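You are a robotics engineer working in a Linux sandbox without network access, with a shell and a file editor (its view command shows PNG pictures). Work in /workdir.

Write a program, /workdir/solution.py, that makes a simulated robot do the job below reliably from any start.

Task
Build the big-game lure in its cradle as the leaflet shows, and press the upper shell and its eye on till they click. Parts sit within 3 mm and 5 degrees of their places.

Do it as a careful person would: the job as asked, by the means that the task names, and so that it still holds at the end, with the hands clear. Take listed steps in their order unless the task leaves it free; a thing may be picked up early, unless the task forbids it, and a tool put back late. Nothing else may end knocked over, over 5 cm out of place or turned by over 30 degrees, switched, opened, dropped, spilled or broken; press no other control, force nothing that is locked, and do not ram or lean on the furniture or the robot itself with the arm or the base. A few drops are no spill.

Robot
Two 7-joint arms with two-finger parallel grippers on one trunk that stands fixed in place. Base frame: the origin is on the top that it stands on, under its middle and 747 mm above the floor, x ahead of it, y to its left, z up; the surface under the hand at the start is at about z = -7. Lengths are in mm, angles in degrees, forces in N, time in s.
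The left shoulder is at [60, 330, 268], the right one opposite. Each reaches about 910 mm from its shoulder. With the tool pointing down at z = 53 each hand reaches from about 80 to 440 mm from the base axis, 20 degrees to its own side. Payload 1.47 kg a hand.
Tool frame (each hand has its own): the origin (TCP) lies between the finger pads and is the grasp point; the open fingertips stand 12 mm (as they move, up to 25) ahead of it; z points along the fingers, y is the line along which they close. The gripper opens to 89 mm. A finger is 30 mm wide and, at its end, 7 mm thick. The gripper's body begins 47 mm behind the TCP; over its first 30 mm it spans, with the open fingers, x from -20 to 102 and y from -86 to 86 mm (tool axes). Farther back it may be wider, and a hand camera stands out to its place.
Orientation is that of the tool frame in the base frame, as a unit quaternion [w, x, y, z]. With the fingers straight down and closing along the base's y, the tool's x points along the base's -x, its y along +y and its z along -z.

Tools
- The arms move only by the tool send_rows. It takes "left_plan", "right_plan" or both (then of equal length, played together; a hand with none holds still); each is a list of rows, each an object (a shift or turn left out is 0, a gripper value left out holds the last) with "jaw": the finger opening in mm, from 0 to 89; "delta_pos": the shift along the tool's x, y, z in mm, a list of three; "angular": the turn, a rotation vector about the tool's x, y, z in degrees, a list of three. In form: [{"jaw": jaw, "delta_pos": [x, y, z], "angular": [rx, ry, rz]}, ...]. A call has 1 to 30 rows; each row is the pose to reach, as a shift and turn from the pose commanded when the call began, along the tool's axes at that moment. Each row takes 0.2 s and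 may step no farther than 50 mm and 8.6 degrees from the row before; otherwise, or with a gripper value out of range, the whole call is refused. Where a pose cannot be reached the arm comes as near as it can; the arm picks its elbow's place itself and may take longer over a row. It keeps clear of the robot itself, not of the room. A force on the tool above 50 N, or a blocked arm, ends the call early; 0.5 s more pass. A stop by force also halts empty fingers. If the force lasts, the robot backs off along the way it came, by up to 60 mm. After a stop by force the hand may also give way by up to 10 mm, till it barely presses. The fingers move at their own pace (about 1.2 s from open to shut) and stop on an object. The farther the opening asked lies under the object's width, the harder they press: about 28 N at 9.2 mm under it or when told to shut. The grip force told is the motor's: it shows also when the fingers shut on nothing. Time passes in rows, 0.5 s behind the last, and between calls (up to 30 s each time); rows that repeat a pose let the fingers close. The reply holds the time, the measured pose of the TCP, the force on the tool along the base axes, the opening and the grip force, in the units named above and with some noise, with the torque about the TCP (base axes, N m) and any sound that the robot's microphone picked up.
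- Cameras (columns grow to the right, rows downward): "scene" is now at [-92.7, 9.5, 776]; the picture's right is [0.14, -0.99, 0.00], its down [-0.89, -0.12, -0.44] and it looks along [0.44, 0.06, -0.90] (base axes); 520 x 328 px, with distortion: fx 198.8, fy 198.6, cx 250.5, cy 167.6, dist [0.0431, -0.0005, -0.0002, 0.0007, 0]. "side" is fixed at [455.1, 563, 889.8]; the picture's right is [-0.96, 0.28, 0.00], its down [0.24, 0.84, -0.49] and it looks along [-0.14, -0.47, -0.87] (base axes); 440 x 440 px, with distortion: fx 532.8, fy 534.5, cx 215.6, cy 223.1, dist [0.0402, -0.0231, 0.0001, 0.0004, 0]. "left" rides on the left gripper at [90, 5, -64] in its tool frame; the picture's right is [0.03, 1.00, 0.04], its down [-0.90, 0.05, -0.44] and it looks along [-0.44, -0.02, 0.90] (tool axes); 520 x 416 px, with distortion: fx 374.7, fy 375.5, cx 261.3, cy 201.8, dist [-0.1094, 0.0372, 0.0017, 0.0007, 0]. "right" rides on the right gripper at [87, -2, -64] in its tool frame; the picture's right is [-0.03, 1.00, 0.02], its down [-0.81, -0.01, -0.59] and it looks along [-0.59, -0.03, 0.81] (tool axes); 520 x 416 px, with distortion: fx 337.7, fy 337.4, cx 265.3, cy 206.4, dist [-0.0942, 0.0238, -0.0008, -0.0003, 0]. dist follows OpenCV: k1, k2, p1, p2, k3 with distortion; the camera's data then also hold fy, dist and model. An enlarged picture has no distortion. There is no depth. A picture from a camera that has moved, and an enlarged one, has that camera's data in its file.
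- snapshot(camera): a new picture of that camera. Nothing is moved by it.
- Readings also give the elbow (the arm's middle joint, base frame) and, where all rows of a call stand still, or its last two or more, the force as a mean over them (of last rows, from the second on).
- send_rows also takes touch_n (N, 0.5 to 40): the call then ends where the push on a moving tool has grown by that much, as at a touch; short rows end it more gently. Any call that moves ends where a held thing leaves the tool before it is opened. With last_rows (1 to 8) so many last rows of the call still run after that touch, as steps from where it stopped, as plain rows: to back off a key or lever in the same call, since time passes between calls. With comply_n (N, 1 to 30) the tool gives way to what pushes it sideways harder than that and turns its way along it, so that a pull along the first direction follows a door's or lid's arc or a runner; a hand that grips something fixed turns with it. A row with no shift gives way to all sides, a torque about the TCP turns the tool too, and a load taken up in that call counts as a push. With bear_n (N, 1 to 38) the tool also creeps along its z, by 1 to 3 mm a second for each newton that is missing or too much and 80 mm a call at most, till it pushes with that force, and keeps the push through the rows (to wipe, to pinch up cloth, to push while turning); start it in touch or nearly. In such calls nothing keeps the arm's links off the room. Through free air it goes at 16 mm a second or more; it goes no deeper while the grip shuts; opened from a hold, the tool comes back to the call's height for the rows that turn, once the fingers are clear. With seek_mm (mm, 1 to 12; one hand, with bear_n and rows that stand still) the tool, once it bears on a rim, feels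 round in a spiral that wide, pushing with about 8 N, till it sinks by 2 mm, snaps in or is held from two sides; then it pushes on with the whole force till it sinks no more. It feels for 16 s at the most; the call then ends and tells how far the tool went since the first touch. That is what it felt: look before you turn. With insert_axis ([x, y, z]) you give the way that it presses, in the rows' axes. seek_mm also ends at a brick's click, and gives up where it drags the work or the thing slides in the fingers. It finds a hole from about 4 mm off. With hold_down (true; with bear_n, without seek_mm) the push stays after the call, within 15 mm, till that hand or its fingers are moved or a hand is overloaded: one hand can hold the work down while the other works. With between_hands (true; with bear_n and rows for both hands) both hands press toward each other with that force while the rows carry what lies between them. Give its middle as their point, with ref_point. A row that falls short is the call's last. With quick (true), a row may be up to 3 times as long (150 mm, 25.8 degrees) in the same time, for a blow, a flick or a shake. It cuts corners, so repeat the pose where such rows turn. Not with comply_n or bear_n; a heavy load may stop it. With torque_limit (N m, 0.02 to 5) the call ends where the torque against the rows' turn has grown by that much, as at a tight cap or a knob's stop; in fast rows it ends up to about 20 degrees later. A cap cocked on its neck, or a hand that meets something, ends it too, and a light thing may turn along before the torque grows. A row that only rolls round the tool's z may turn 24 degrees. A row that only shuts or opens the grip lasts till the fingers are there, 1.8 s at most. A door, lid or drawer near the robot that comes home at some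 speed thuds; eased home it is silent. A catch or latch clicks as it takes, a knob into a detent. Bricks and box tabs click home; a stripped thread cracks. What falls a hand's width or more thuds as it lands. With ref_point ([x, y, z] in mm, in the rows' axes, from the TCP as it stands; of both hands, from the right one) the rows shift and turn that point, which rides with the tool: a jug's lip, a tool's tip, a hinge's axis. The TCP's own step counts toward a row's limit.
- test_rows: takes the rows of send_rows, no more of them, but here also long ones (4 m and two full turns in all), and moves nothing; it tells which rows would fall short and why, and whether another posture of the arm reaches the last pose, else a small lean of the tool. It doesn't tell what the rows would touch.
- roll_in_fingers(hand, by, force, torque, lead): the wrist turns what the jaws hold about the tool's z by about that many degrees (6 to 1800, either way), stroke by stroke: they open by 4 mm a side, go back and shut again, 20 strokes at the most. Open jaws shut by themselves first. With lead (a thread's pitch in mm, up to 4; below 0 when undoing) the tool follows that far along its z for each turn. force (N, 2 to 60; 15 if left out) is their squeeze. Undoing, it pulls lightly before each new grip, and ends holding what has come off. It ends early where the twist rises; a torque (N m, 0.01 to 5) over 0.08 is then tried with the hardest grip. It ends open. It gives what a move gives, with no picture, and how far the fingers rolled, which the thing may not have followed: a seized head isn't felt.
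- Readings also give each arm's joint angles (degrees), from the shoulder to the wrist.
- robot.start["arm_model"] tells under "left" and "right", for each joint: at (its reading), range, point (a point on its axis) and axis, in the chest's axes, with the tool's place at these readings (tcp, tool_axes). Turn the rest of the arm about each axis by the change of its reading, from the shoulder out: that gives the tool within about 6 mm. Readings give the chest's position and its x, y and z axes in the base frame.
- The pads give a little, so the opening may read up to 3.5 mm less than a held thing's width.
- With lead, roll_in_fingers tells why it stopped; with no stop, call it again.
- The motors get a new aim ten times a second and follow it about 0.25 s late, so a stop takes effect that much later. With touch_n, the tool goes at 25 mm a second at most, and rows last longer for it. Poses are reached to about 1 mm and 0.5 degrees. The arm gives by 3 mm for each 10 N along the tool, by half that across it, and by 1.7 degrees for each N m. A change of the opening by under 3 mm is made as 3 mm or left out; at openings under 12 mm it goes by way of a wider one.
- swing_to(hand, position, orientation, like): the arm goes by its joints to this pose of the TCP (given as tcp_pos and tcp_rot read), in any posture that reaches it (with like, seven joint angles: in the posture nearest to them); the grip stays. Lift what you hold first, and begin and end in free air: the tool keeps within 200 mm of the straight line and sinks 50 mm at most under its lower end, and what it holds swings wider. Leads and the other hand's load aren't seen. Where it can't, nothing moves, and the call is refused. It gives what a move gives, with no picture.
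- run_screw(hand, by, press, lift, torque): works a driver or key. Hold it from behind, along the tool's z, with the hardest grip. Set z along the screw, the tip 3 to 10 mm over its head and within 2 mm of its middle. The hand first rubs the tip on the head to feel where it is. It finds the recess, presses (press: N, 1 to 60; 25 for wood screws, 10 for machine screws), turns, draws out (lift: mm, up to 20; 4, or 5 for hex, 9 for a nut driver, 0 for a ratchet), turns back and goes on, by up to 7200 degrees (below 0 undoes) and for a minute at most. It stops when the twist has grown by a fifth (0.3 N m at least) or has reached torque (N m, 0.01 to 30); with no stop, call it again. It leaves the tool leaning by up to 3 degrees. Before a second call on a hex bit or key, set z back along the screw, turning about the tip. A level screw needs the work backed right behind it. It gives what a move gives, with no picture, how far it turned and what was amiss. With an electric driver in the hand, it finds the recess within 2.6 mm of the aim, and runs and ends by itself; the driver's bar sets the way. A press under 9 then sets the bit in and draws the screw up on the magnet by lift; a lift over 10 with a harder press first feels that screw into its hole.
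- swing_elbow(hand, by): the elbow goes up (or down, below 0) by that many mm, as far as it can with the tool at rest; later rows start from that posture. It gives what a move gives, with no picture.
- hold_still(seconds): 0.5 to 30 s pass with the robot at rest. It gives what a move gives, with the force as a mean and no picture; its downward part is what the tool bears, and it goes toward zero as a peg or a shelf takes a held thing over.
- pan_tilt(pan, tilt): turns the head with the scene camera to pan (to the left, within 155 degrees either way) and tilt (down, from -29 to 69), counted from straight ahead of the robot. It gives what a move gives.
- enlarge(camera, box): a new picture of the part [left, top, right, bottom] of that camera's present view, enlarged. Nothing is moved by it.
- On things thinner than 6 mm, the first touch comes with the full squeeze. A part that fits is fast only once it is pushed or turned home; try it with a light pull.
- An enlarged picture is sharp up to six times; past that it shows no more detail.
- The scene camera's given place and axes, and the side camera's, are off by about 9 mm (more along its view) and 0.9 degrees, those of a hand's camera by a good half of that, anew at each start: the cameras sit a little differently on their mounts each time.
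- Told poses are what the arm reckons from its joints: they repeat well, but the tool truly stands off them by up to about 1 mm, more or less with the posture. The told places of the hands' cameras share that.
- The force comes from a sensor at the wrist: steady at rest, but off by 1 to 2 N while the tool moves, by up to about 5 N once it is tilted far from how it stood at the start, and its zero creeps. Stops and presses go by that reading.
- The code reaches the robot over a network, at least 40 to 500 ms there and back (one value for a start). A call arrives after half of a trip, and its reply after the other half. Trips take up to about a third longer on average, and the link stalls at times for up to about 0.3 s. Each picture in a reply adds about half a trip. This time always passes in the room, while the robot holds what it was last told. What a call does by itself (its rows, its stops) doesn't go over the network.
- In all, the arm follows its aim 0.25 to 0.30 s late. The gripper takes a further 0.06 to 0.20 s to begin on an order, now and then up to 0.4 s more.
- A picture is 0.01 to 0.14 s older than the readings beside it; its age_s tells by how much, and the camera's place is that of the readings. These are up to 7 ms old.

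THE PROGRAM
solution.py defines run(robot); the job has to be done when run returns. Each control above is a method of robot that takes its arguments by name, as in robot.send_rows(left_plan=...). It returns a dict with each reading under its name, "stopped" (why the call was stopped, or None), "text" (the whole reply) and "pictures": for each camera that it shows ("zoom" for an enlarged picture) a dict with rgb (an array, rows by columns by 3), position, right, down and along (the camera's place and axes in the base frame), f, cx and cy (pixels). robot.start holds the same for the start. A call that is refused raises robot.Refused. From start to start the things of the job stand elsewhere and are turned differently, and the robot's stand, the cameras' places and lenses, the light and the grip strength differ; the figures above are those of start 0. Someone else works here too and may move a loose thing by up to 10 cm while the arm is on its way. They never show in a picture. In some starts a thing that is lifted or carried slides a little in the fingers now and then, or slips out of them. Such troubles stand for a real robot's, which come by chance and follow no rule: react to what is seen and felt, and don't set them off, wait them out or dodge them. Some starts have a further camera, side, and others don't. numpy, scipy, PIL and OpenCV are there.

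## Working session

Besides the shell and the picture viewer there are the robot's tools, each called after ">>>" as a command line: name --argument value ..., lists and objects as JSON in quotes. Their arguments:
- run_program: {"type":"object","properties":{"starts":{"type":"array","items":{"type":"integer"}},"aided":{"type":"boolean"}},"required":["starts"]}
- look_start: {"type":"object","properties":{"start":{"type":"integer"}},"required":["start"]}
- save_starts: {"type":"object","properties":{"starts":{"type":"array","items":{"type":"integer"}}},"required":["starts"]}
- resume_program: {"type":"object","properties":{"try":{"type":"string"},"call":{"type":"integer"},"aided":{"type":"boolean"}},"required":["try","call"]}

Start 0 reads:
t: 0.0
left_tcp_pos: [457.6, -67.7, 215.4]
left_tcp_rot: [0.0, 0.0, 1.0, 0.0]
left_ft_force: [0.0, 0.0, 0.0]
left_wrist_torque: [0.0, 0.0, 0.0]
left_opening: 88.8
left_grasp_force: 0.0
left_joint angles: [34.4, 18.6, 12.4, 95.5, -4.3, 66.3, -132.2]
left_elbow: [170.9, 239.9, 529.0]
right_tcp_pos: [342.9, -457.5, 340.7]
right_tcp_rot: [0.001, 0.002, 1.0, 0.001]
right_ft_force: [0.0, 0.0, 0.0]
right_wrist_torque: [0.0, 0.0, 0.0]
right_opening: 88.8
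right_grasp_force: 0.0
right_joint angles: [-55.5, -36.1, 21.8, 127.8, 12.8, 86.4, 141.9]
right_elbow: [-0.1, -209.2, 532.8]
chest position: [0.0, -0.1, 267.9]
chest axes: [[1.0, -0.0001, 0.0], [0.0001, 1.0, 0.0], [0.0, 0.0, 1.0]]
head pan, tilt: [8.0, 63.6]
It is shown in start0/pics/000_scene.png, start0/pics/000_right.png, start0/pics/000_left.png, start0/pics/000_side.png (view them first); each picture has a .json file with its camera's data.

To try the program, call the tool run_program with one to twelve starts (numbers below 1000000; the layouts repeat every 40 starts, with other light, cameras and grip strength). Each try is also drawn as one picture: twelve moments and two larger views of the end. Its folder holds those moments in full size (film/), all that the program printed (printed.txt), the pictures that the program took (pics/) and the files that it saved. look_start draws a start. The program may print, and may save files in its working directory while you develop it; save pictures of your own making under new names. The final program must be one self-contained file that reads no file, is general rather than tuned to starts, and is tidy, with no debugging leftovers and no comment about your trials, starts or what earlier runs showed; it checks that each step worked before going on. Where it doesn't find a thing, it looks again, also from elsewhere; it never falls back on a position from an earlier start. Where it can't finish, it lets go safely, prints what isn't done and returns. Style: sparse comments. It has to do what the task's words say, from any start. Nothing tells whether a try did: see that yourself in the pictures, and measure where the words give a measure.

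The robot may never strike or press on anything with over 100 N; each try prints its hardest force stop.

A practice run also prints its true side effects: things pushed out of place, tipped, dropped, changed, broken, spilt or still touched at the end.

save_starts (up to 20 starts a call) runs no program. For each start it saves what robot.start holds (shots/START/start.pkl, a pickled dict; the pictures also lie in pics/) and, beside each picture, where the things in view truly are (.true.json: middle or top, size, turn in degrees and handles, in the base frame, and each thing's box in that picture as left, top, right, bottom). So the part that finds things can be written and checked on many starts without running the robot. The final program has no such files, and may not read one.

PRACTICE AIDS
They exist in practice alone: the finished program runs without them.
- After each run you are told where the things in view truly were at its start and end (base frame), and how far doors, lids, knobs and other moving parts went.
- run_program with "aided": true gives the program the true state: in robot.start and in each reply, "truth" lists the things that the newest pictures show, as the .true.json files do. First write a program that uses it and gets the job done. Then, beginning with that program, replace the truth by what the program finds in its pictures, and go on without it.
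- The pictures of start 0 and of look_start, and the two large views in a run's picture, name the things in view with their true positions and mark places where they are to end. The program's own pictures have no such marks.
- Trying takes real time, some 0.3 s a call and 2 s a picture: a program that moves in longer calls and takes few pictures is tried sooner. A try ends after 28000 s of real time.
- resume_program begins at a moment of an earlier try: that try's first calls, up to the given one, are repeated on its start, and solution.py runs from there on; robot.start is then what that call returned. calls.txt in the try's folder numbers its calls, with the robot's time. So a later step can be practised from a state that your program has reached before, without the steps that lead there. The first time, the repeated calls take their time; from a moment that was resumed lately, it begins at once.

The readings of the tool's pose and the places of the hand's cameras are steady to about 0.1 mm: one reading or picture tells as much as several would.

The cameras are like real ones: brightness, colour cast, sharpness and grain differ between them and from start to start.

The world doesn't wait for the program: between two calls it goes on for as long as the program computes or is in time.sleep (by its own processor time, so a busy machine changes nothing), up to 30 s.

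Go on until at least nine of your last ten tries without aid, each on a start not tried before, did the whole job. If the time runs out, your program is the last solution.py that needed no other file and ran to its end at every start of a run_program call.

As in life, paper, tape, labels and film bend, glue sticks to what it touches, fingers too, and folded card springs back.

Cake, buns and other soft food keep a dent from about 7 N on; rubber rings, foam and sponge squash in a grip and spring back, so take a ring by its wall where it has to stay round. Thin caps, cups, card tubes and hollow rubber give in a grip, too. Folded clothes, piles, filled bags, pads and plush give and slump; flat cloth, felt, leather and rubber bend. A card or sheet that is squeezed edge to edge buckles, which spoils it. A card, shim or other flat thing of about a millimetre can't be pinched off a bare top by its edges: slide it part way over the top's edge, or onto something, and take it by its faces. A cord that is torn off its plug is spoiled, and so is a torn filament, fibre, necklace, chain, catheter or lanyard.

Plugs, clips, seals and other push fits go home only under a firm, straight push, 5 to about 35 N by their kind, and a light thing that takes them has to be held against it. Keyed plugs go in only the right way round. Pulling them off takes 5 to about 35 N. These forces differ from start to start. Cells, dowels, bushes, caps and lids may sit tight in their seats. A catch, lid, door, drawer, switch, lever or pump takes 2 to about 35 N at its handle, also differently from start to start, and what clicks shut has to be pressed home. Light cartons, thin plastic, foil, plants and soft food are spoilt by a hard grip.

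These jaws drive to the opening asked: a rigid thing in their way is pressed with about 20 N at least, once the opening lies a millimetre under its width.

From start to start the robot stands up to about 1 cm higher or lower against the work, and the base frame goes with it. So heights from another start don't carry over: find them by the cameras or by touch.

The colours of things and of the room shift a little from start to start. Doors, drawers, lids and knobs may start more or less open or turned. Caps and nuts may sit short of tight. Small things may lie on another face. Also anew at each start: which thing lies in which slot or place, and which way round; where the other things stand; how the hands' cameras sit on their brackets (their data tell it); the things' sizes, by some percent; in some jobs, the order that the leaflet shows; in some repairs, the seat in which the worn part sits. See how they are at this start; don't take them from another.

```bash
cd /workdir; ls -laR . | head -50; for f in start0/pics/*.json; do echo $f; cat $f; echo; done
```

```text
.:
total 16
drwxr-xr-x  4 agent agent 4096 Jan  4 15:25 .
drwxr-xr-x 22 root  root  4096 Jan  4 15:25 ..
drwxr-xr-x  2 agent agent 4096 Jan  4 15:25 pics
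drwxr-xr-x  3 agent agent 4096 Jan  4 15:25 start0

./pics:
total 8
drwxr-xr-x 2 agent agent 4096 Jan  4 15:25 .
drwxr-xr-x 4 agent agent 4096 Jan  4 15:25 ..

./start0:
total 12
drwxr-xr-x 3 agent agent 4096 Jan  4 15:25 .
drwxr-xr-x 4 agent agent 4096 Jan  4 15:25 ..
drwxr-xr-x 2 agent agent 4096 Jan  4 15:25 pics

./start0/pics:
total 1120
drwxr-xr-x 2 agent agent   4096 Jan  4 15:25 .
drwxr-xr-x 3 agent agent   4096 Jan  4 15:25 ..
-rw-r--r-- 1 agent agent    274 Jan  1  1970 000_left.json
-rw-r--r-- 1 agent agent 303209 Jan  1  1970 000_left.png
-rw-r--r-- 1 agent agent    278 Jan  1  1970 000_right.json
-rw-r--r-- 1 agent agent 300112 Jan  1  1970 000_right.png
-rw-r--r-- 1 agent agent    270 Jan  1  1970 000_scene.json
-rw-r--r-- 1 agent agent 232371 Jan  1  1970 000_scene.png
-rw-r--r-- 1 agent agent    271 Jan  1  1970 000_side.json
-rw-r--r-- 1 agent agent 274469 Jan  1  1970 000_side.png
start0/pics/000_left.json
{"position": [368.2, -63.4, 280.5], "right": [-0.033, 0.9986, -0.0407], "down": [0.8955, 0.0476, 0.4425], "along": [0.4438, -0.0219, -0.8959], "f": 374.7, "cx": 261.3, "cy": 201.8, "fy": 375.5, "dist": [-0.1094, 0.0372, 0.0017, 0.0007, 0], "model": "radial", "age_s": 0.078}
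start0/pics/000_right.json
{"position": [255.6, -459.8, 404.3], "right": [0.0294, 0.9994, -0.0211], "down": [0.8091, -0.0114, 0.5876], "along": [0.5869, -0.0343, -0.8089], "f": 337.7, "cx": 265.3, "cy": 206.4, "fy": 337.4, "dist": [-0.0942, 0.0238, -0.0008, -0.0003, 0], "model": "radial", "age_s": 0.083}
start0/pics/000_scene.json
{"position": [-92.7, 9.5, 776.0], "right": [0.1392, -0.9903, 0.0], "down": [-0.8873, -0.1248, -0.444], "along": [0.4396, 0.0618, -0.896], "f": 198.8, "cx": 250.5, "cy": 167.6, "fy": 198.6, "dist": [0.0431, -0.0005, -0.0002, 0.0007, 0], "model": "radial", "age_s": 0.078}
start0/pics/000_side.json
{"position": [455.1, 563.0, 889.8], "right": [-0.9605, 0.2784, 0.0], "down": [0.243, 0.8384, -0.488], "along": [-0.1359, -0.4687, -0.8729], "f": 532.8, "cx": 215.6, "cy": 223.1, "fy": 534.5, "dist": [0.0402, -0.0231, 0.0001, 0.0004, 0], "model": "radial", "age_s": 0.073}
```

View /workdir/start0/pics/000_scene.png

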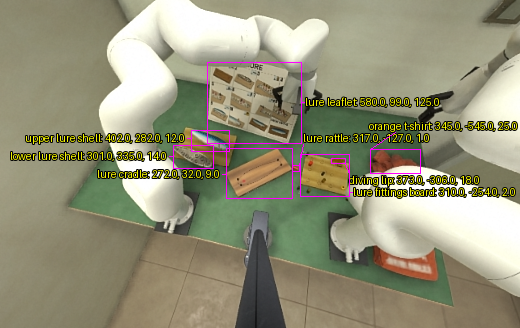

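View /workdir/start0/pics/000_right.png

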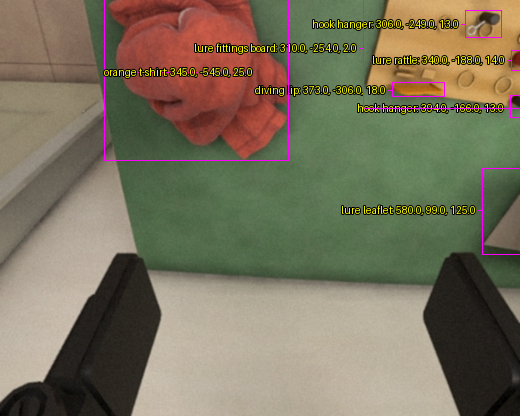

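View /workdir/start0/pics/000_left.png

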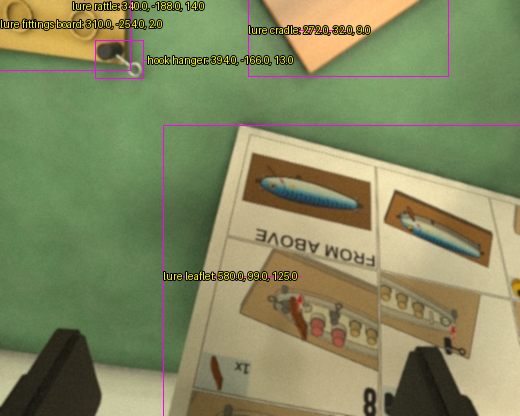

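View /workdir/start0/pics/000_side.png

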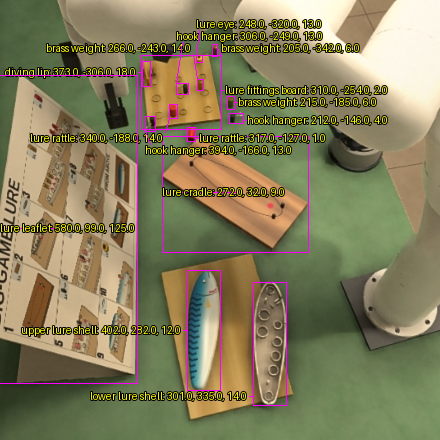

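>>> save_starts --starts '[0,1,2,3,4,5,6,7,8,9,10,11,12,13,14,15,16,17,18,19]'

```text
shots/0: start.pkl, pics/000_scene.true.json, pics/000_right.true.json, pics/000_left.true.json, pics/000_side.true.json
shots/1: start.pkl, pics/000_scene.true.json, pics/000_right.true.json, pics/000_left.true.json, pics/000_side.true.json
shots/2: start.pkl, pics/000_scene.true.json, pics/000_right.true.json, pics/000_left.true.json, pics/000_side.true.json
shots/3: start.pkl, pics/000_scene.true.json, pics/000_right.true.json, pics/000_left.true.json, pics/000_side.true.json
shots/4: start.pkl, pics/000_scene.true.json, pics/000_right.true.json, pics/000_left.true.json, pics/000_side.true.json
shots/5: start.pkl, pics/000_scene.true.json, pics/000_right.true.json, pics/000_left.true.json, pics/000_side.true.json
shots/6: start.pkl, pics/000_scene.true.json, pics/000_right.true.json, pics/000_left.true.json, pics/000_side.true.json
shots/7: start.pkl, pics/000_scene.true.json, pics/000_right.true.json, pics/000_left.true.json, pics/000_side.true.json
shots/8: start.pkl, pics/000_scene.true.json, pics/000_right.true.json, pics/000_left.true.json, pics/000_side.true.json
shots/9: start.pkl, pics/000_scene.true.json, pics/000_right.true.json, pics/000_left.true.json, pics/000_side.true.json
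shots/10: start.pkl, pics/000_scene.true.json, pics/000_right.true.json, pics/000_left.true.json, pics/000_side.true.json
shots/11: start.pkl, pics/000_scene.true.json, pics/000_right.true.json, pics/000_left.true.json, pics/000_side.true.json
shots/12: start.pkl, pics/000_scene.true.json, pics/000_right.true.json, pics/000_left.true.json, pics/000_side.true.json
shots/13: start.pkl, pics/000_scene.true.json, pics/000_right.true.json, pics/000_left.true.json, pics/000_side.true.json
shots/14: start.pkl, pics/000_scene.true.json, pics/000_right.true.json, pics/000_left.true.json, pics/000_side.true.json
shots/15: start.pkl, pics/000_scene.true.json, pics/000_right.true.json, pics/000_left.true.json, pics/000_side.true.json
shots/16: start.pkl, pics/000_scene.true.json, pics/000_right.true.json, pics/000_left.true.json, pics/000_side.true.json
shots/17: start.pkl, pics/000_scene.true.json, pics/000_right.true.json, pics/000_left.true.json, pics/000_side.true.json
shots/18: start.pkl, pics/000_scene.true.json, pics/000_right.true.json, pics/000_left.true.json, pics/000_side.true.json
shots/19: start.pkl, pics/000_scene.true.json, pics/000_right.true.json, pics/000_left.true.json, pics/000_side.true.json
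```

>>> look_start --start 1

```text
t: 0.0
left_tcp_pos: [461.3, 36.4, 250.3]
left_tcp_rot: [0.0, 0.0, 1.0, -0.001]
left_ft_force: [0.0, 0.0, 0.0]
left_wrist_torque: [0.0, 0.0, 0.0]
left_opening: 88.8
left_grasp_force: 0.2
left_joint angles: [23.6, 4.5, 13.0, 108.0, -1.1, 67.5, -143.0]
left_elbow: [123.2, 290.0, 555.9]
right_tcp_pos: [394.0, -350.0, 326.3]
right_tcp_rot: [-0.001, 0.001, 1.0, -0.001]
right_ft_force: [0.0, 0.0, 0.0]
right_wrist_torque: [0.0, 0.0, 0.0]
right_opening: 88.8
right_grasp_force: 0.1
right_joint angles: [72.3, -53.3, -47.1, 124.2, -36.3, 96.7, -145.2]
right_elbow: [31.9, -545.0, 471.9]
chest position: [0.1, -0.0, 268.2]
chest axes: [[1.0, -0.0001, 0.0], [0.0001, 1.0, 0.0], [0.0, 0.0, 1.0]]
head pan, tilt: [8.7, 63.5]
pictures: runs/002_start1/pics/000_scene.png, runs/002_start1/pics/000_right.png, runs/002_start1/pics/000_left.png, runs/002_start1/pics/000_side.png
```

```bash
cd /workdir; for c in scene side left; do echo == $c; cat shots/0/pics/000_$c.true.json; echo; done; python3 -c "
import pickle
d=pickle.load(open('shots/0/start.pkl','rb'))
for k,v in d.items():
    if k=='pictures':
        for c,p in v.items(): print(c,{a:(b.shape if a=='rgb' else b) for a,b in p.items()})
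    else: print(k,repr(v))
"; nproc; free -g; python3 -c "import cv2,scipy,numpy,sys;print(cv2.__version__,scipy.__version__,numpy.__version__,sys.version)"; pip list 2>/dev/null
```

```text
== scene
{"time_s": 0.0, "things": [{"name": "lure cradle", "centre": [272.0, 32.0, 9.0], "size": [265.0, 123.0, 31.0], "yaw": 127.0, "tilt": 0, "foot_top_z": [-7.0, 24.0], "box": [226, 148, 292, 198]}, {"name": "lower lure shell", "centre": [301.0, 335.0, 14.0], "size": [206.0, 55.0, 25.0], "yaw": -110.0, "tilt": 0, "foot_top_z": [2.0, 26.0], "box": [173, 145, 213, 168]}, {"name": "brass weight", "centre": [215.0, -185.0, 6.0], "size": [13.0, 13.0, 26.0], "yaw": -118.0, "tilt": 0, "foot_top_z": [-7.0, 18.0]}, {"name": "brass weight", "centre": [266.0, -243.0, 14.0], "size": [13.0, 13.0, 26.0], "yaw": 98.0, "tilt": 0, "foot_top_z": [2.0, 27.0]}, {"name": "brass weight", "centre": [205.0, -342.0, 6.0], "size": [13.0, 13.0, 26.0], "yaw": 151.0, "tilt": 0, "foot_top_z": [-7.0, 18.0]}, {"name": "lure rattle", "centre": [340.0, -188.0, 14.0], "size": [16.0, 16.0, 26.0], "yaw": 70.0, "tilt": 0, "foot_top_z": [2.0, 27.0]}, {"name": "lure rattle", "centre": [317.0, -127.0, 1.0], "size": [16.0, 16.0, 26.0], "yaw": -20.0, "tilt": 90, "foot_top_z": [-10.0, 11.0], "box": [292, 165, 299, 171]}, {"name": "hook hanger", "centre": [394.0, -166.0, 13.0], "size": [31.0, 11.0, 23.0], "yaw": 52.0, "tilt": 0, "foot_top_z": [2.0, 25.0]}, {"name": "hook hanger", "centre": [306.0, -249.0, 13.0], "size": [31.0, 11.0, 23.0], "yaw": -52.0, "tilt": 0, "foot_top_z": [2.0, 25.0]}, {"name": "hook hanger", "centre": [212.0, -146.0, 4.0], "size": [31.0, 11.0, 23.0], "yaw": -166.0, "tilt": 0, "foot_top_z": [-7.0, 16.0]}, {"name": "diving lip", "centre": [373.0, -306.0, 18.0], "size": [54.0, 6.0, 33.0], "yaw": -91.0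, "tilt": 7, "foot_top_z": [-1.0, 38.0], "box": [331, 158, 345, 163]}, {"name": "upper lure shell", "centre": [402.0, 282.0, 12.0], "size": [206.0, 55.0, 21.0], "yaw": -109.0, "tilt": 0, "foot_top_z": [2.0, 23.0], "box": [191, 130, 229, 151]}, {"name": "lure eye", "centre": [248.0, -320.0, 13.0], "size": [14.0, 14.0, 7.0], "yaw": -97.0, "tilt": 0, "foot_top_z": [10.0, 17.0]}, {"name": "lure leaflet", "centre": [580.0, 99.0, 125.0], "size": [420.0, 193.0, 265.0], "yaw": -102.0, "tilt": 0, "foot_top_z": [-7.0, 258.0], "box": [207, 62, 301, 143]}, {"name": "lure fittings board", "centre": [310.0, -254.0, 2.0], "size": [189.0, 155.0, 19.0], "yaw": -97.0, "tilt": 0, "foot_top_z": [-7.0, 12.0], "box": [300, 154, 349, 196]}, {"name": "orange t-shirt", "centre": [345.0, -545.0, 25.0], "corners": [[241.0, -608.0, -4.0], [286.0, -641.0, -4.0], [466.0, -508.0, 1.0], [397.0, -451.0, -6.0]], "top_z": 104.0, "own_corners": [[344.0, -624.0, -6.0], [340.0, -552.0, -6.0], [447.0, -504.0, -6.0], [264.0, -594.0, -6.0]], "lies_open": 0.21, "neck": [374.0, -464.0, -2.0], "box": [370, 149, 420, 173]}]}
== side
{"time_s": 0.0, "things": [{"name": "lure cradle", "centre": [272.0, 32.0, 9.0], "size": [265.0, 123.0, 31.0], "yaw": 127.0, "tilt": 0, "foot_top_z": [-7.0, 24.0], "box": [162, 136, 308, 252]}, {"name": "lower lure shell", "centre": [301.0, 335.0, 14.0], "size": [206.0, 55.0, 25.0], "yaw": -110.0, "tilt": 0, "foot_top_z": [2.0, 26.0], "box": [253, 282, 286, 405]}, {"name": "brass weight", "centre": [215.0, -185.0, 6.0], "size": [13.0, 13.0, 26.0], "yaw": -118.0, "tilt": 0, "foot_top_z": [-7.0, 18.0], "box": [227, 96, 234, 109]}, {"name": "brass weight", "centre": [266.0, -243.0, 14.0], "size": [13.0, 13.0, 26.0], "yaw": 98.0, "tilt": 0, "foot_top_z": [2.0, 27.0], "box": [197, 79, 203, 90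]}, {"name": "brass weight", "centre": [205.0, -342.0, 6.0], "size": [13.0, 13.0, 26.0], "yaw": 151.0, "tilt": 0, "foot_top_z": [-7.0, 18.0], "box": [212, 44, 217, 56]}, {"name": "lure rattle", "centre": [340.0, -188.0, 14.0], "size": [16.0, 16.0, 26.0], "yaw": 70.0, "tilt": 0, "foot_top_z": [2.0, 27.0], "box": [169, 104, 177, 118]}, {"name": "lure rattle", "centre": [317.0, -127.0, 1.0], "size": [16.0, 16.0, 26.0], "yaw": -20.0, "tilt": 90, "foot_top_z": [-10.0, 11.0], "box": [187, 127, 195, 141]}, {"name": "hook hanger", "centre": [394.0, -166.0, 13.0], "size": [31.0, 11.0, 23.0], "yaw": 52.0, "tilt": 0, "foot_top_z": [2.0, 25.0], "box": [145, 116, 155, 131]}, {"name": "hook hanger", "centre": [306.0, -249.0, 13.0], "size": [31.0, 11.0, 23.0], "yaw": -52.0, "tilt": 0, "foot_top_z": [2.0, 25.0], "box": [176, 83, 188, 94]}, {"name": "hook hanger", "centre": [212.0, -146.0, 4.0], "size": [31.0, 11.0, 23.0], "yaw": -166.0, "tilt": 0, "foot_top_z": [-7.0, 16.0], "box": [229, 113, 243, 123]}, {"name": "diving lip", "centre": [373.0, -306.0, 18.0], "size": [54.0, 6.0, 33.0], "yaw": -91.0, "tilt": 7, "foot_top_z": [-1.0, 38.0], "box": [142, 61, 150, 86]}, {"name": "upper lure shell", "centre": [402.0, 282.0, 12.0], "size": [206.0, 55.0, 21.0], "yaw": -109.0, "tilt": 0, "foot_top_z": [2.0, 23.0], "box": [187, 270, 220, 390]}, {"name": "lure eye", "centre": [248.0, -320.0, 13.0], "size": [14.0, 14.0, 7.0], "yaw": -97.0, "tilt": 0, "foot_top_z": [10.0, 17.0], "box": [196, 55, 202, 62]}, {"name": "lure leaflet", "centre": [580.0, 99.0, 125.0], "size": [420.0, 193.0, 265.0], "yaw": -102.0, "tilt": 0, "foot_top_z": [-7.0, 258.0], "box": [-11, 75, 137, 383]}, {"name": "lure fittings board", "centre": [310.0, -254.0, 2.0], "size": [189.0, 155.0, 19.0], "yaw": -97.0, "tilt": 0, "foot_top_z":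 [-7.0, 12.0], "box": [141, 55, 221, 129]}, {"name": "orange t-shirt", "centre": [345.0, -545.0, 25.0], "corners": [[241.0, -608.0, -4.0], [286.0, -641.0, -4.0], [466.0, -508.0, 1.0], [397.0, -451.0, -6.0]], "top_z": 104.0, "own_corners": [[344.0, -624.0, -6.0], [340.0, -552.0, -6.0], [447.0, -504.0, -6.0], [264.0, -594.0, -6.0]], "lies_open": 0.21, "neck": [374.0, -464.0, -2.0]}]}
== left
{"time_s": 0.0, "things": [{"name": "lure cradle", "centre": [272.0, 32.0, 9.0], "size": [265.0, 123.0, 31.0], "yaw": 127.0, "tilt": 0, "foot_top_z": [-7.0, 24.0], "box": [248, -20, 448, 76]}, {"name": "lower lure shell", "centre": [301.0, 335.0, 14.0], "size": [206.0, 55.0, 25.0], "yaw": -110.0, "tilt": 0, "foot_top_z": [2.0, 26.0]}, {"name": "brass weight", "centre": [215.0, -185.0, 6.0], "size": [13.0, 13.0, 26.0], "yaw": -118.0, "tilt": 0, "foot_top_z": [-7.0, 18.0]}, {"name": "brass weight", "centre": [266.0, -243.0, 14.0], "size": [13.0, 13.0, 26.0], "yaw": 98.0, "tilt": 0, "foot_top_z": [2.0, 27.0]}, {"name": "brass weight", "centre": [205.0, -342.0, 6.0], "size": [13.0, 13.0, 26.0], "yaw": 151.0, "tilt": 0, "foot_top_z": [-7.0, 18.0]}, {"name": "lure rattle", "centre": [340.0, -188.0, 14.0], "size": [16.0, 16.0, 26.0], "yaw": 70.0, "tilt": 0, "foot_top_z": [2.0, 27.0], "box": [72, -16, 97, -11]}, {"name": "lure rattle", "centre": [317.0, -127.0, 1.0], "size": [16.0, 16.0, 26.0], "yaw": -20.0, "tilt": 90, "foot_top_z": [-10.0, 11.0]}, {"name": "hook hanger", "centre": [394.0, -166.0, 13.0], "size": [31.0, 11.0, 23.0], "yaw": 52.0, "tilt": 0, "foot_top_z": [2.0, 25.0], "box": [95, 40, 143, 78]}, {"name": "hook hanger", "centre": [306.0, -249.0, 13.0], "size": [31.0, 11.0, 23.0], "yaw": -52.0, "tilt": 0, "foot_top_z": [2.0, 25.0]}, {"name": "hook hanger", "centre": [212.0, -146.0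, 4.0], "size": [31.0, 11.0, 23.0], "yaw": -166.0, "tilt": 0, "foot_top_z": [-7.0, 16.0]}, {"name": "diving lip", "centre": [373.0, -306.0, 18.0], "size": [54.0, 6.0, 33.0], "yaw": -91.0, "tilt": 7, "foot_top_z": [-1.0, 38.0]}, {"name": "upper lure shell", "centre": [402.0, 282.0, 12.0], "size": [206.0, 55.0, 21.0], "yaw": -109.0, "tilt": 0, "foot_top_z": [2.0, 23.0]}, {"name": "lure eye", "centre": [248.0, -320.0, 13.0], "size": [14.0, 14.0, 7.0], "yaw": -97.0, "tilt": 0, "foot_top_z": [10.0, 17.0]}, {"name": "lure leaflet", "centre": [580.0, 99.0, 125.0], "size": [420.0, 193.0, 265.0], "yaw": -102.0, "tilt": 0, "foot_top_z": [-7.0, 258.0], "box": [163, 125, 534, 424]}, {"name": "lure fittings board", "centre": [310.0, -254.0, 2.0], "size": [189.0, 155.0, 19.0], "yaw": -97.0, "tilt": 0, "foot_top_z": [-7.0, 12.0], "box": [-8, -18, 130, 70]}, {"name": "orange t-shirt", "centre": [345.0, -545.0, 25.0], "corners": [[241.0, -608.0, -4.0], [286.0, -641.0, -4.0], [466.0, -508.0, 1.0], [397.0, -451.0, -6.0]], "top_z": 104.0, "own_corners": [[344.0, -624.0, -6.0], [340.0, -552.0, -6.0], [447.0, -504.0, -6.0], [264.0, -594.0, -6.0]], "lies_open": 0.21, "neck": [374.0, -464.0, -2.0]}]}
stopped None
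text 't: 0.0\nleft_tcp_pos: [457.6, -67.7, 215.4]\nleft_tcp_rot: [0.0, 0.0, 1.0, 0.0]\nleft_ft_force: [0.0, 0.0, 0.0]\nleft_wrist_torque: [0.0, 0.0, 0.0]\nleft_opening: 88.8\nleft_grasp_force: 0.0\nleft_joint angles: [34.4, 18.6, 12.4, 95.5, -4.3, 66.3, -132.2]\nleft_elbow: [170.9, 239.9, 529.0]\nright_tcp_pos: [342.9, -457.5, 340.7]\nright_tcp_rot: [0.001, 0.002, 1.0, 0.001]\nright_ft_force: [0.0, 0.0, 0.0]\nright_wrist_torque: [0.0, 0.0, 0.0]\nright_opening: 88.8\nright_grasp_force: 0.0\nright_joint angles: [-55.5, -36.1, 21.8, 127.8, 12.8, 86.4, 141.9]\nright_elbow: [-0.1, -209.2, 532.8]\nchest position: [0.0, -0.1, 267.9]\nchest axes: [[1.0, -0.0001, 0.0], [0.0001, 1.0, 0.0], [0.0, 0.0, 1.0]]\nhead pan, tilt: [8.0, 63.6]'
t 0.0
left_tcp_pos [457.6, -67.7, 215.4]
left_tcp_rot [0.0, 0.0, 1.0, 0.0]
left_ft_force [0.0, 0.0, 0.0]
left_wrist_torque [0.0, 0.0, 0.0]
left_opening 88.8
left_grasp_force 0.0
left_joint angles [34.4, 18.6, 12.4, 95.5, -4.3, 66.3, -132.2]
left_elbow [170.9, 239.9, 529.0]
right_tcp_pos [342.9, -457.5, 340.7]
right_tcp_rot [0.001, 0.002, 1.0, 0.001]
right_ft_force [0.0, 0.0, 0.0]
right_wrist_torque [0.0, 0.0, 0.0]
right_opening 88.8
right_grasp_force 0.0
right_joint angles [-55.5, -36.1, 21.8, 127.8, 12.8, 86.4, 141.9]
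right_elbow [-0.1, -209.2, 532.8]
chest position [0.0, -0.1, 267.9]
chest axes [[1.0, -0.0001, 0.0], [0.0001, 1.0, 0.0], [0.0, 0.0, 1.0]]
head pan, tilt [8.0, 63.6]
scene {'position': array([-92.7,   9.5, 776. ]), 'right': array([ 0.1392, -0.9903,  0.    ]), 'down': array([-0.8873, -0.1248, -0.444 ]), 'along': array([ 0.4396,  0.0618, -0.896 ]), 'f': 198.8, 'cx': 250.5, 'cy': 167.6, 'fy': 198.6, 'dist': array([ 0.0431, -0.0005, -0.0002,  0.0007,  0.    ]), 'model': 'radial', 'age_s': 0.078, 'rgb': (328, 520, 3)}
right {'position': array([ 255.6, -459.8,  404.3]), 'right': array([ 0.0294,  0.9994, -0.0211]), 'down': array([ 0.8091, -0.0114,  0.5876]), 'along': array([ 0.5869, -0.0343, -0.8089]), 'f': 337.7, 'cx': 265.3, 'cy': 206.4, 'fy': 337.4, 'dist': array([-0.0942,  0.0238, -0.0008, -0.0003,  0.    ]), 'model': 'radial', 'age_s': 0.083, 'rgb': (416, 520, 3)}
left {'position': array([368.2, -63.4, 280.5]), 'right': array([-0.033 ,  0.9986, -0.0407]), 'down': array([0.8955, 0.0476, 0.4425]), 'along': array([ 0.4438, -0.0219, -0.8959]), 'f': 374.7, 'cx': 261.3, 'cy': 201.8, 'fy': 375.5, 'dist': array([-0.1094,  0.0372,  0.0017,  0.0007,  0.    ]), 'model': 'radial', 'age_s': 0.078, 'rgb': (416, 520, 3)}
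side {'position': array([455.1, 563. , 889.8]), 'right': array([-0.9605,  0.2784,  0.    ]), 'down': array([ 0.243 ,  0.8384, -0.488 ]), 'along': array([-0.1359, -0.4687, -0.8729]), 'f': 532.8, 'cx': 215.6, 'cy': 223.1, 'fy': 534.5, 'dist': array([ 0.0402, -0.0231,  0.0001,  0.0004,  0.    ]), 'model': 'radial', 'age_s': 0.073, 'rgb': (440, 440, 3)}
arm_model {'left': {'at': [34.37, 18.62, 12.37, 95.54, -4.28, 66.31, -132.19], 'range': [[-175.0, 175.0], [-116.0, 118.0], [-175.0, 175.0], [-3.0, 181.0], [-175.0, 175.0], [-95.0, 178.0], [-175.0, 175.0]], 'point': [[60.0, 330.0, 0.0], [60.0, 330.0, 0.0], [137.2, 277.2, 277.7], [171.0, 240.5, 261.3], [406.6, -11.1, 194.5], [406.6, -11.1, 194.5], [457.6, -67.5, 97.5]], 'axis': [[0.0, 0.0, -1.0], [0.5645, 0.8254, 0.0], [-0.2635, 0.1802, -0.9477], [0.719, 0.6916, -0.0684], [-0.6146, 0.6788, 0.4018], [0.7412, 0.6713, -0.0001], [0.0001, 0.0, 1.0]], 'slides': [False, False, False, False, False, False, False], 'tcp': [457.6, -67.5, -52.3], 'tool_axes': [[-1.0, 0.0005, 0.0001], [0.0005, 1.0, 0.0], [-0.0001, 0.0, -1.0]]}, 'right': {'at': [-55.47, -36.13, 21.85, 127.78, 12.79, 86.41, 141.86], 'range': [[-175.0, 175.0], [-116.0, 118.0], [-175.0, 175.0], [-3.0, 181.0], [-175.0, 175.0], [-95.0, 178.0], [-175.0, 175.0]], 'point': [[60.0, -330.0, 0.0], [60.0, -330.0, 0.0], [-37.9, -187.7, 236.7], [0.5, -209.0, 265.4], [282.9, -410.6, 319.5], [282.9, -410.6, 319.5], [342.6, -457.6, 222.6]], 'axis': [[0.0, 0.0, 1.0], [0.8238, 0.5668, 0.0], [-0.3342, 0.4857, 0.8077], [0.5943, 0.7737, -0.2194], [0.7829, -0.619, -0.0623], [0.6203, 0.7844, 0.0016], [0.0013, 0.001, -1.0]], 'slides': [False, False, False, False, False, False, False], 'tcp': [342.8, -457.5, 72.8], 'tool_axes': [[-1.0, 0.0034, -0.0013], [0.0034, 1.0, 0.001], [0.0013, 0.001, -1.0]]}}
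2
               total        used        free      shared  buff/cache   available
Mem:               3           0           3           0           0           3
Swap:              0           0           0
4.12.0 1.16.1 2.3.5 3.13.15 (main, Aug  5 2026, 12:25:43) [GCC 15.3.0]
```

>>> save_starts --starts '[20,21,22,23,24,25,26,27,28,29,30,31,32,33,34,35,36,37,38,39]'

```text
shots/20: start.pkl, pics/000_scene.true.json, pics/000_right.true.json, pics/000_left.true.json, pics/000_side.true.json
shots/21: start.pkl, pics/000_scene.true.json, pics/000_right.true.json, pics/000_left.true.json, pics/000_side.true.json
shots/22: start.pkl, pics/000_scene.true.json, pics/000_right.true.json, pics/000_left.true.json, pics/000_side.true.json
shots/23: start.pkl, pics/000_scene.true.json, pics/000_right.true.json, pics/000_left.true.json, pics/000_side.true.json
shots/24: start.pkl, pics/000_scene.true.json, pics/000_right.true.json, pics/000_left.true.json, pics/000_side.true.json
shots/25: start.pkl, pics/000_scene.true.json, pics/000_right.true.json, pics/000_left.true.json, pics/000_side.true.json
shots/26: start.pkl, pics/000_scene.true.json, pics/000_right.true.json, pics/000_left.true.json, pics/000_side.true.json
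shots/27: start.pkl, pics/000_scene.true.json, pics/000_right.true.json, pics/000_left.true.json, pics/000_side.true.json
shots/28: start.pkl, pics/000_scene.true.json, pics/000_right.true.json, pics/000_left.true.json, pics/000_side.true.json
shots/29: start.pkl, pics/000_scene.true.json, pics/000_right.true.json, pics/000_left.true.json, pics/000_side.true.json
shots/30: start.pkl, pics/000_scene.true.json, pics/000_right.true.json, pics/000_left.true.json, pics/000_side.true.json
shots/31: start.pkl, pics/000_scene.true.json, pics/000_right.true.json, pics/000_left.true.json, pics/000_side.true.json
shots/32: start.pkl, pics/000_scene.true.json, pics/000_right.true.json, pics/000_left.true.json, pics/000_side.true.json
shots/33: start.pkl, pics/000_scene.true.json, pics/000_right.true.json, pics/000_left.true.json, pics/000_side.true.json
shots/34: start.pkl, pics/000_scene.true.json, pics/000_right.true.json, pics/000_left.true.json, pics/000_side.true.json
shots/35: start.pkl, pics/000_scene.true.json, pics/000_right.true.json, pics/000_left.true.json, pics/000_side.true.json
shots/36: start.pkl, pics/000_scene.true.json, pics/000_right.true.json, pics/000_left.true.json, pics/000_side.true.json
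shots/37: start.pkl, pics/000_scene.true.json, pics/000_right.true.json, pics/000_left.true.json, pics/000_side.true.json
shots/38: start.pkl, pics/000_scene.true.json, pics/000_right.true.json, pics/000_left.true.json, pics/000_side.true.json
shots/39: start.pkl, pics/000_scene.true.json, pics/000_right.true.json, pics/000_left.true.json, pics/000_side.true.json
```

View /workdir/runs/002_start1/pics/000_side.png

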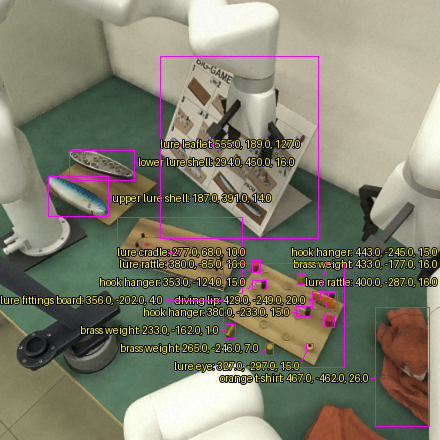

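```bash
cd /workdir; cat > tab.py <<'E'
import json,pickle,sys
for s in range(40):
    t=json.load(open(f'shots/{s}/pics/000_scene.true.json'))['things']
    d=pickle.load(open(f'shots/{s}/start.pkl','rb'))
    print('==',s,list(d['pictures']),d['left_tcp_pos'],d['right_tcp_pos'])
    o=[]
    for x in t:
        n=x['name'].replace('lure ','')
        c=x['centre']
        o.append(f"{n[:9]}({c[0]:.0f},{c[1]:.0f},{c[2]:.0f}|{x.get('yaw',0):.0f}"+(f",T{x['tilt']}" if x.get('tilt') else '')+")")
    if s<int(sys.argv[1]): print('  ',' '.join(o))
E
python3 tab.py 12 | head -24
```

```text
== 0 ['scene', 'right', 'left', 'side'] [457.6, -67.7, 215.4] [342.9, -457.5, 340.7]
   cradle(272,32,9|127) lower she(301,335,14|-110) brass wei(215,-185,6|-118) brass wei(266,-243,14|98) brass wei(205,-342,6|151) rattle(340,-188,14|70) rattle(317,-127,1|-20,T90) hook hang(394,-166,13|52) hook hang(306,-249,13|-52) hook hang(212,-146,4|-166) diving li(373,-306,18|-91,T7) upper she(402,282,12|-109) eye(248,-320,13|-97) leaflet(580,99,125|-102) fittings (310,-254,2|-97) orange t-(345,-545,25|0)
== 1 ['scene', 'right', 'left', 'side'] [461.3, 36.4, 250.3] [394.0, -350.0, 326.3]
   cradle(277,68,10|119) lower she(294,450,16|112) brass wei(433,-177,16|-8) brass wei(265,-246,7|-126) brass wei(233,-162,1|111,T90) rattle(400,-287,16|-103) rattle(380,-85,16|-135) hook hang(353,-124,15|126) hook hang(443,-245,15|124) hook hang(380,-233,15|111) diving li(429,-249,20|-74,T7) upper she(187,391,14|-77) eye(327,-297,15|-73) leaflet(555,189,127|-90) orange t-(467,-462,26|0) fittings (356,-202,4|-73)
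== 2 ['scene', 'right', 'left', 'side'] [462.2, -10.2, 269.0] [419.3, -484.8, 294.4]
   cradle(278,3,12|-102) lower she(241,323,18|99) brass wei(206,-177,19|-58) brass wei(293,-200,19|12) brass wei(265,-197,19|-142) rattle(199,-227,19|-66) rattle(251,-384,19|-149) hook hang(269,-302,17|66) hook hang(321,-376,17|-93) hook hang(216,-371,17|23) diving li(300,-351,22|-100) upper she(387,385,14|109,T17) eye(186,-361,18|-100) leaflet(567,61,130|-101) orange t-(287,-575,29|0) fittings (255,-287,7|-100)
== 3 ['scene', 'right', 'left', 'side'] [462.3, -23.0, 310.6] [67.7, -730.3, 339.1]
   cradle(248,-82,6|3) lower she(396,213,12|-113) brass wei(268,-445,13|-30) brass wei(311,-418,13|40) brass wei(226,-302,13|-94) rattle(262,-245,13|-2) rattle(171,-292,3|50) hook hang(321,-363,12|-15) hook hang(224,-423,12|-111) hook hang(316,-256,12|105) diving li(294,-403,17|-105,T1) upper she(287,271,10|67) eye(184,-402,13|-105) leaflet(554,-58,124|-105) folded or(16,-587,22|-96) folded or(26,-585,1|-98)
== 4 ['scene', 'right', 'left', 'side'] [501.3, -25.7, 269.2] [397.2, -496.1, 290.9]
   cradle(266,-196,15|105) lower she(164,161,19|126,T7) brass wei(425,-451,20|-44) brass wei(309,-407,20|-106) brass wei(311,-368,20|-100) rattle(395,-356,20|33) rattle(350,-392,23|167) hook hang(436,-526,19|9) hook hang(269,-489,11|108) hook hang(375,-454,19|-168) diving li(408,-515,24|-85,T7) upper she(319,118,18|96) eye(324,-542,18|-79) leaflet(581,-129,131|-85) fittings (359,-455,7|-79) orange t-(463,-728,30|0)
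== 5 ['scene', 'right', 'left', 'side'] [462.6, -13.3, 258.6] [186.2, -710.1, 346.3]
   cradle(298,-33,14|-101) lower she(422,209,19|126) brass wei(176,-328,19|7) brass wei(248,-398,11|-60) brass wei(275,-326,19|-138) rattle(208,-339,19|-177) rattle(177,-270,19|56) hook hang(287,-414,9|180) hook hang(354,-325,9|26) hook hang(223,-239,18|-62) diving li(297,-332,23|-94,T7) upper she(313,333,16|-95) eye(191,-362,16|-94) leaflet(576,34,129|-102) orange t-(276,-592,28|0) body boar(354,265,1|-101)
== 6 ['scene', 'right', 'left', 'side'] [388.3, -52.0, 316.4] [410.2, -438.3, 250.3]
   cradle(255,-73,7|-173) lower she(241,259,13|81) brass wei(215,-216,4|50) brass wei(220,-284,4|-52) brass wei(344,-223,14|78) rattle(266,-194,14|-101) rattle(345,-202,14|-16) hook hang(389,-409,12|-38) hook hang(297,-367,12|-79) hook hang(408,-309,12|6) diving li(372,-358,17|-95) upper she(352,259,11|-95) eye(259,-378,13|-95) orange t-(399,-577,24|0) fittings (322,-299,2|-95) leaflet(580,48,125|-82)
== 7 ['scene', 'right', 'left', 'side'] [385.9, -66.6, 329.9] [441.8, -464.3, 263.5]
   cradle(282,-155,16|-22) lower she(210,174,22|-75) brass wei(506,-508,23|160) brass wei(428,-527,23|-93) brass wei(334,-350,23|-102) rattle(496,-438,23|128) rattle(366,-434,23|-165) hook hang(319,-416,12|12) hook hang(458,-355,21|119) hook hang(440,-473,21|-109) diving li(463,-456,26|-82,T7) upper she(329,193,20|141) eye(377,-526,22|-72) fittings (409,-431,10|-72) leaflet(595,-74,132|-74) orange t-(538,-678,31|0)
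== 8 ['scene', 'right', 'left', 'side'] [388.8, -46.7, 277.5] [316.8, -489.8, 283.9]
   cradle(302,46,8|-86) lower she(211,371,14|-110) brass wei(267,-190,14|-145) brass wei(253,-333,14|72) brass wei(240,-149,14|-104) rattle(368,-138,14|-7) rattle(409,-200,5|68) hook hang(336,-215,13|-149) hook hang(241,-237,13|-147) hook hang(280,-254,13|-8) diving li(394,-284,18|-81,T7) upper she(330,361,12|70) eye(276,-330,13|-86) orange t-(416,-519,24|0) leaflet(589,44,125|-91) folded or(140,-528,23|-84)
== 9 ['scene', 'right', 'left', 'side'] [461.6, -26.9, 284.0] [377.1, -480.1, 319.3]
   cradle(264,-46,14|-161) lower she(167,154,19|-82,T21) brass wei(413,-264,11|178) brass wei(252,-320,11|-67) brass wei(287,-326,20|-90) rattle(379,-207,11|93) rattle(330,-383,20|16) hook hang(427,-337,19|-1) hook hang(370,-363,19|-155) hook hang(339,-295,19|143) diving li(415,-361,24|-72,T7) upper she(291,256,17|109) eye(310,-415,19|94) leaflet(561,66,132|-75) orange t-(463,-588,31|0) fittings (343,-331,9|-76)
== 10 ['scene', 'right', 'left', 'side'] [458.0, -62.9, 251.6] [387.0, -442.8, 301.4]
   cradle(323,51,10|83) lower she(417,384,14|56) brass wei(199,-354,6|-107) brass wei(303,-326,15|22) brass wei(339,-201,15|-25) rattle(251,-176,15|-71) rattle(371,-367,6|-52) hook hang(298,-218,14|-93) hook hang(349,-253,14|47) hook hang(318,-184,14|-79) diving li(359,-312,19|-82,T1) upper she(285,357,12|63) eye(272,-349,13|-78) leaflet(597,10,125|-97) orange t-(336,-549,25|0) fittings (304,-258,2|-78)
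== 11 ['scene', 'right', 'left', 'side'] [461.7, -30.4, 317.2] [186.1, -710.5, 345.6]
   cradle(262,3,9|172) lower she(416,261,14|-96) brass wei(187,-403,6|-123) brass wei(345,-332,6|-175) brass wei(326,-211,6|126) rattle(246,-261,16|-2) rattle(262,-196,6|-25) hook hang(274,-308,15|-111) hook hang(259,-346,15|90) diving li(284,-354,19|-117,T7) upper she(307,225,13|75) eye(193,-370,15|-101) leaflet(591,36,126|-108) orange t-(276,-595,26|0) folded or(8,-532,25|-99) body boar(351,213,-2|-95)Exception ignored on flushing sys.stdout:
BrokenPipeError: [Errno 32] Broken pipe
```

```bash
cd /workdir; cat > tab2.py <<'E'
import json,pickle,collections,numpy as np
D=collections.defaultdict(list)
for s in range(40):
    t=json.load(open(f'shots/{s}/pics/000_scene.true.json'))['things']
    z0=[x for x in t if x['name']=='lure cradle'][0]['foot_top_z'][0]
    for x in t:
        x['z0']=z0; x['s']=s
        D[x['name']].append(x)
np.set_printoptions(suppress=True)
for n,L in D.items():
    c=np.array([x['centre'] for x in L])
    print(n,len(L),'c',c.min(0),c.max(0))
    if 'size' in L[0]:
        sz=np.array([x['size'] for x in L]); print('   size',sz.min(0),sz.max(0),'tilt',collections.Counter(x['tilt'] for x in L), 'foot',collections.Counter(x['foot_top_z'][0]-x['z0'] for x in L))
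        if len(L)==40: print('   yaw',sorted(int(x['yaw']) for x in L))
print([x['z0'] for x in D['lure cradle']])
print(set(k for L in D.values() for x in L for k in x))
E
python3 tab2.py
```

```text
lure cradle 40 c [ 195. -244.    6.] [330. 136.  17.]
   size [250. 116.  30.] [291. 135.  34.] tilt Counter({0: 40}) foot Counter({0.0: 40})
   yaw [-178, -173, -169, -161, -153, -102, -101, -97, -92, -91, -89, -88, -86, -41, -24, -22, -19, -11, -8, -6, 3, 5, 9, 12, 15, 15, 18, 40, 41, 83, 105, 119, 127, 157, 164, 172, 175, 178, 179, 180]
lower lure shell 40 c [164.  63.  11.] [422. 461.  22.]
   size [195.  52.  23.] [226.  60.  27.] tilt Counter({0: 37, 7: 1, 21: 1, 5: 1}) foot Counter({9.0: 19, 10.0: 10, 8.0: 8, -3.0: 1, -4.0: 1, -2.0: 1})
   yaw [-138, -113, -110, -110, -109, -104, -99, -97, -97, -96, -92, -91, -86, -86, -84, -82, -80, -77, -75, -15, 56, 57, 71, 73, 81, 83, 87, 87, 97, 98, 98, 99, 100, 102, 105, 112, 116, 126, 126, 127]
brass weight 120 c [ 146. -533.   -2.] [ 506. -109.   23.]
   size [12. 12. 24.] [14. 14. 28.] tilt Counter({0: 114, 90: 6}) foot Counter({9.0: 48, 0.0: 34, 10.0: 20, 8.0: 13, -2.0: 3, -1.0: 1, -3.0: 1})
lure rattle 80 c [ 159. -488.    1.] [496. -85.  23.]
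   size [15. 15. 24.] [17. 17. 28.] tilt Counter({0: 73, 90: 5, 9: 2}) foot Counter({9.0: 32, 0.0: 19, 10.0: 11, 8.0: 10, -2.0: 3, -3.0: 2, 11.0: 2, 12.0: 1})
hook hanger 118 c [ 133. -622.    2.] [ 458. -102.   22.]
   size [30. 10. 22.] [34. 12. 25.] tilt Counter({0: 118}) foot Counter({9.0: 54, 0.0: 29, 10.0: 20, 8.0: 12, 12.0: 2, 11.0: 1})
diving lip 40 c [ 277. -581.   16.] [ 463. -235.   27.]
   size [51.  6. 31.] [59.  6. 36.] tilt Counter({7: 28, 1: 8, 0: 4}) foot Counter({6.0: 17, 5.0: 10, 9.0: 9, 10.0: 2, 7.0: 1, 8.0: 1})
   yaw [-117, -110, -109, -105, -103, -102, -101, -100, -99, -98, -97, -97, -97, -96, -95, -94, -92, -91, -91, -89, -87, -85, -85, -84, -83, -83, -82, -82, -82, -81, -80, -80, -78, -78, -77, -77, -74, -72, -72, -69]
upper lure shell 40 c [187.  96.   9.] [421. 473.  20.]
   size [195.  52.  19.] [226.  60.  23.] tilt Counter({0: 37, 5: 2, 17: 1}) foot Counter({9.0: 22, 10.0: 8, 8.0: 7, 0.0: 2, -1.0: 1})
   yaw [-167, -124, -123, -109, -105, -101, -97, -95, -95, -94, -93, -92, -91, -82, -79, -79, -77, -77, -72, -66, -62, -48, 39, 55, 63, 67, 70, 70, 75, 86, 91, 96, 107, 109, 109, 112, 112, 118, 124, 141]
lure eye 40 c [ 142. -601.   10.] [ 377. -285.   22.]
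   size [13. 13.  7.] [16. 16.  8.] tilt Counter({0: 40}) foot Counter({18.0: 14, 17.0: 12, 16.0: 11, 15.0: 2, 19.0: 1})
   yaw [-125, -105, -101, -101, -100, -100, -100, -99, -99, -99, -97, -97, -97, -95, -95, -94, -92, -91, -90, -87, -87, -86, -86, -86, -85, -84, -83, -83, -81, -80, -80, -79, -78, -77, -73, -72, -70, 69, 94, 95]
lure leaflet 39 c [ 530. -129.  123.] [602. 189. 133.]
   size [420. 193. 265.] [420. 193. 265.] tilt Counter({0: 39}) foot Counter({0.0: 39})
lure fittings board 25 c [ 255. -455.   -1.] [ 409. -202.   10.]
   size [187. 149.  18.] [216. 173.  21.] tilt Counter({0: 25}) foot Counter({0.0: 25})
orange t-shirt 37 c [ 240. -812.   22.] [ 538. -462.   32.]
folded orange t-shirt 18 c [ -28. -767.    1.] [ 244. -504.   28.]
   size [189. 229.  21.] [189. 229.  21.] tilt Counter({0: 18}) foot Counter({21.0: 13, -2.0: 3, 20.0: 1, -3.0: 1})
lure body board 3 c [351. 213.  -3.] [366. 265.   1.]
   size [225. 171.   8.] [246. 179.   9.] tilt Counter({0: 3}) foot Counter({0.0: 3})
[-7.0, -6.0, -3.0, -9.0, -2.0, -3.0, -8.0, -1.0, -8.0, -1.0, -7.0, -6.0, -4.0, -3.0, -7.0, -3.0, 0.0, -3.0, -9.0, -6.0, -5.0, -9.0, -3.0, -9.0, -9.0, -9.0, -10.0, -1.0, -8.0, -1.0, -4.0, -4.0, -6.0, -4.0, 0.0, -1.0, -7.0, -1.0, -2.0, -7.0]
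{'foot_top_z', 'lies_open', 'centre', 'box', 'own_corners', 'corners', 'neck', 'yaw', 'tilt', 'size', 'top_z', 's', 'z0', 'name'}
```

```bash
cd /workdir; cat > solution.py <<'E'
import numpy as np, cv2, pickle
from scipy.spatial.transform import Rotation as Rot
def run(robot):
    r = robot.swing_to(hand='left', position=[250,480,330], orientation=[0,0,1,0])
    print(r['text']); print(r.keys(), r.get('pictures',{}).keys())
    r = robot.pan_tilt(pan=8, tilt=55)
    print(r['text']); print(r['pictures'].keys())
    r = robot.snapshot(camera='scene')
    print(r['text']); print(r['pictures'].keys())
    p = r['pictures']['scene']
    def px(P):
        d = np.array(P)-p['position']; z=d@p['along']
        return p['cx']+p['f']*(d@p['right'])/z, p['cy']+p['f']*(d@p['down'])/z
    for P,w in (([580,99,125],55),([580,99,125],30),([272,32,9],43),([350,310,9],43),([300,-250,9],43),([301,335,14],22)):
        u,v = px(P)
        r = robot.enlarge(camera='scene', box=[int(u-w),int(v-w),int(u+w),int(v+w)])
        z = r['pictures']['zoom']
        print(r['text']); print({k:(v.shape if k=='rgb' else v) for k,v in z.items()})
    r = robot.send_rows(left_plan=[{'delta_pos':[0,0,10]}])
    print(r['text']); print(r['pictures'].keys())
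    print(r.get('truth'))
E
```

```text
(no output)
```

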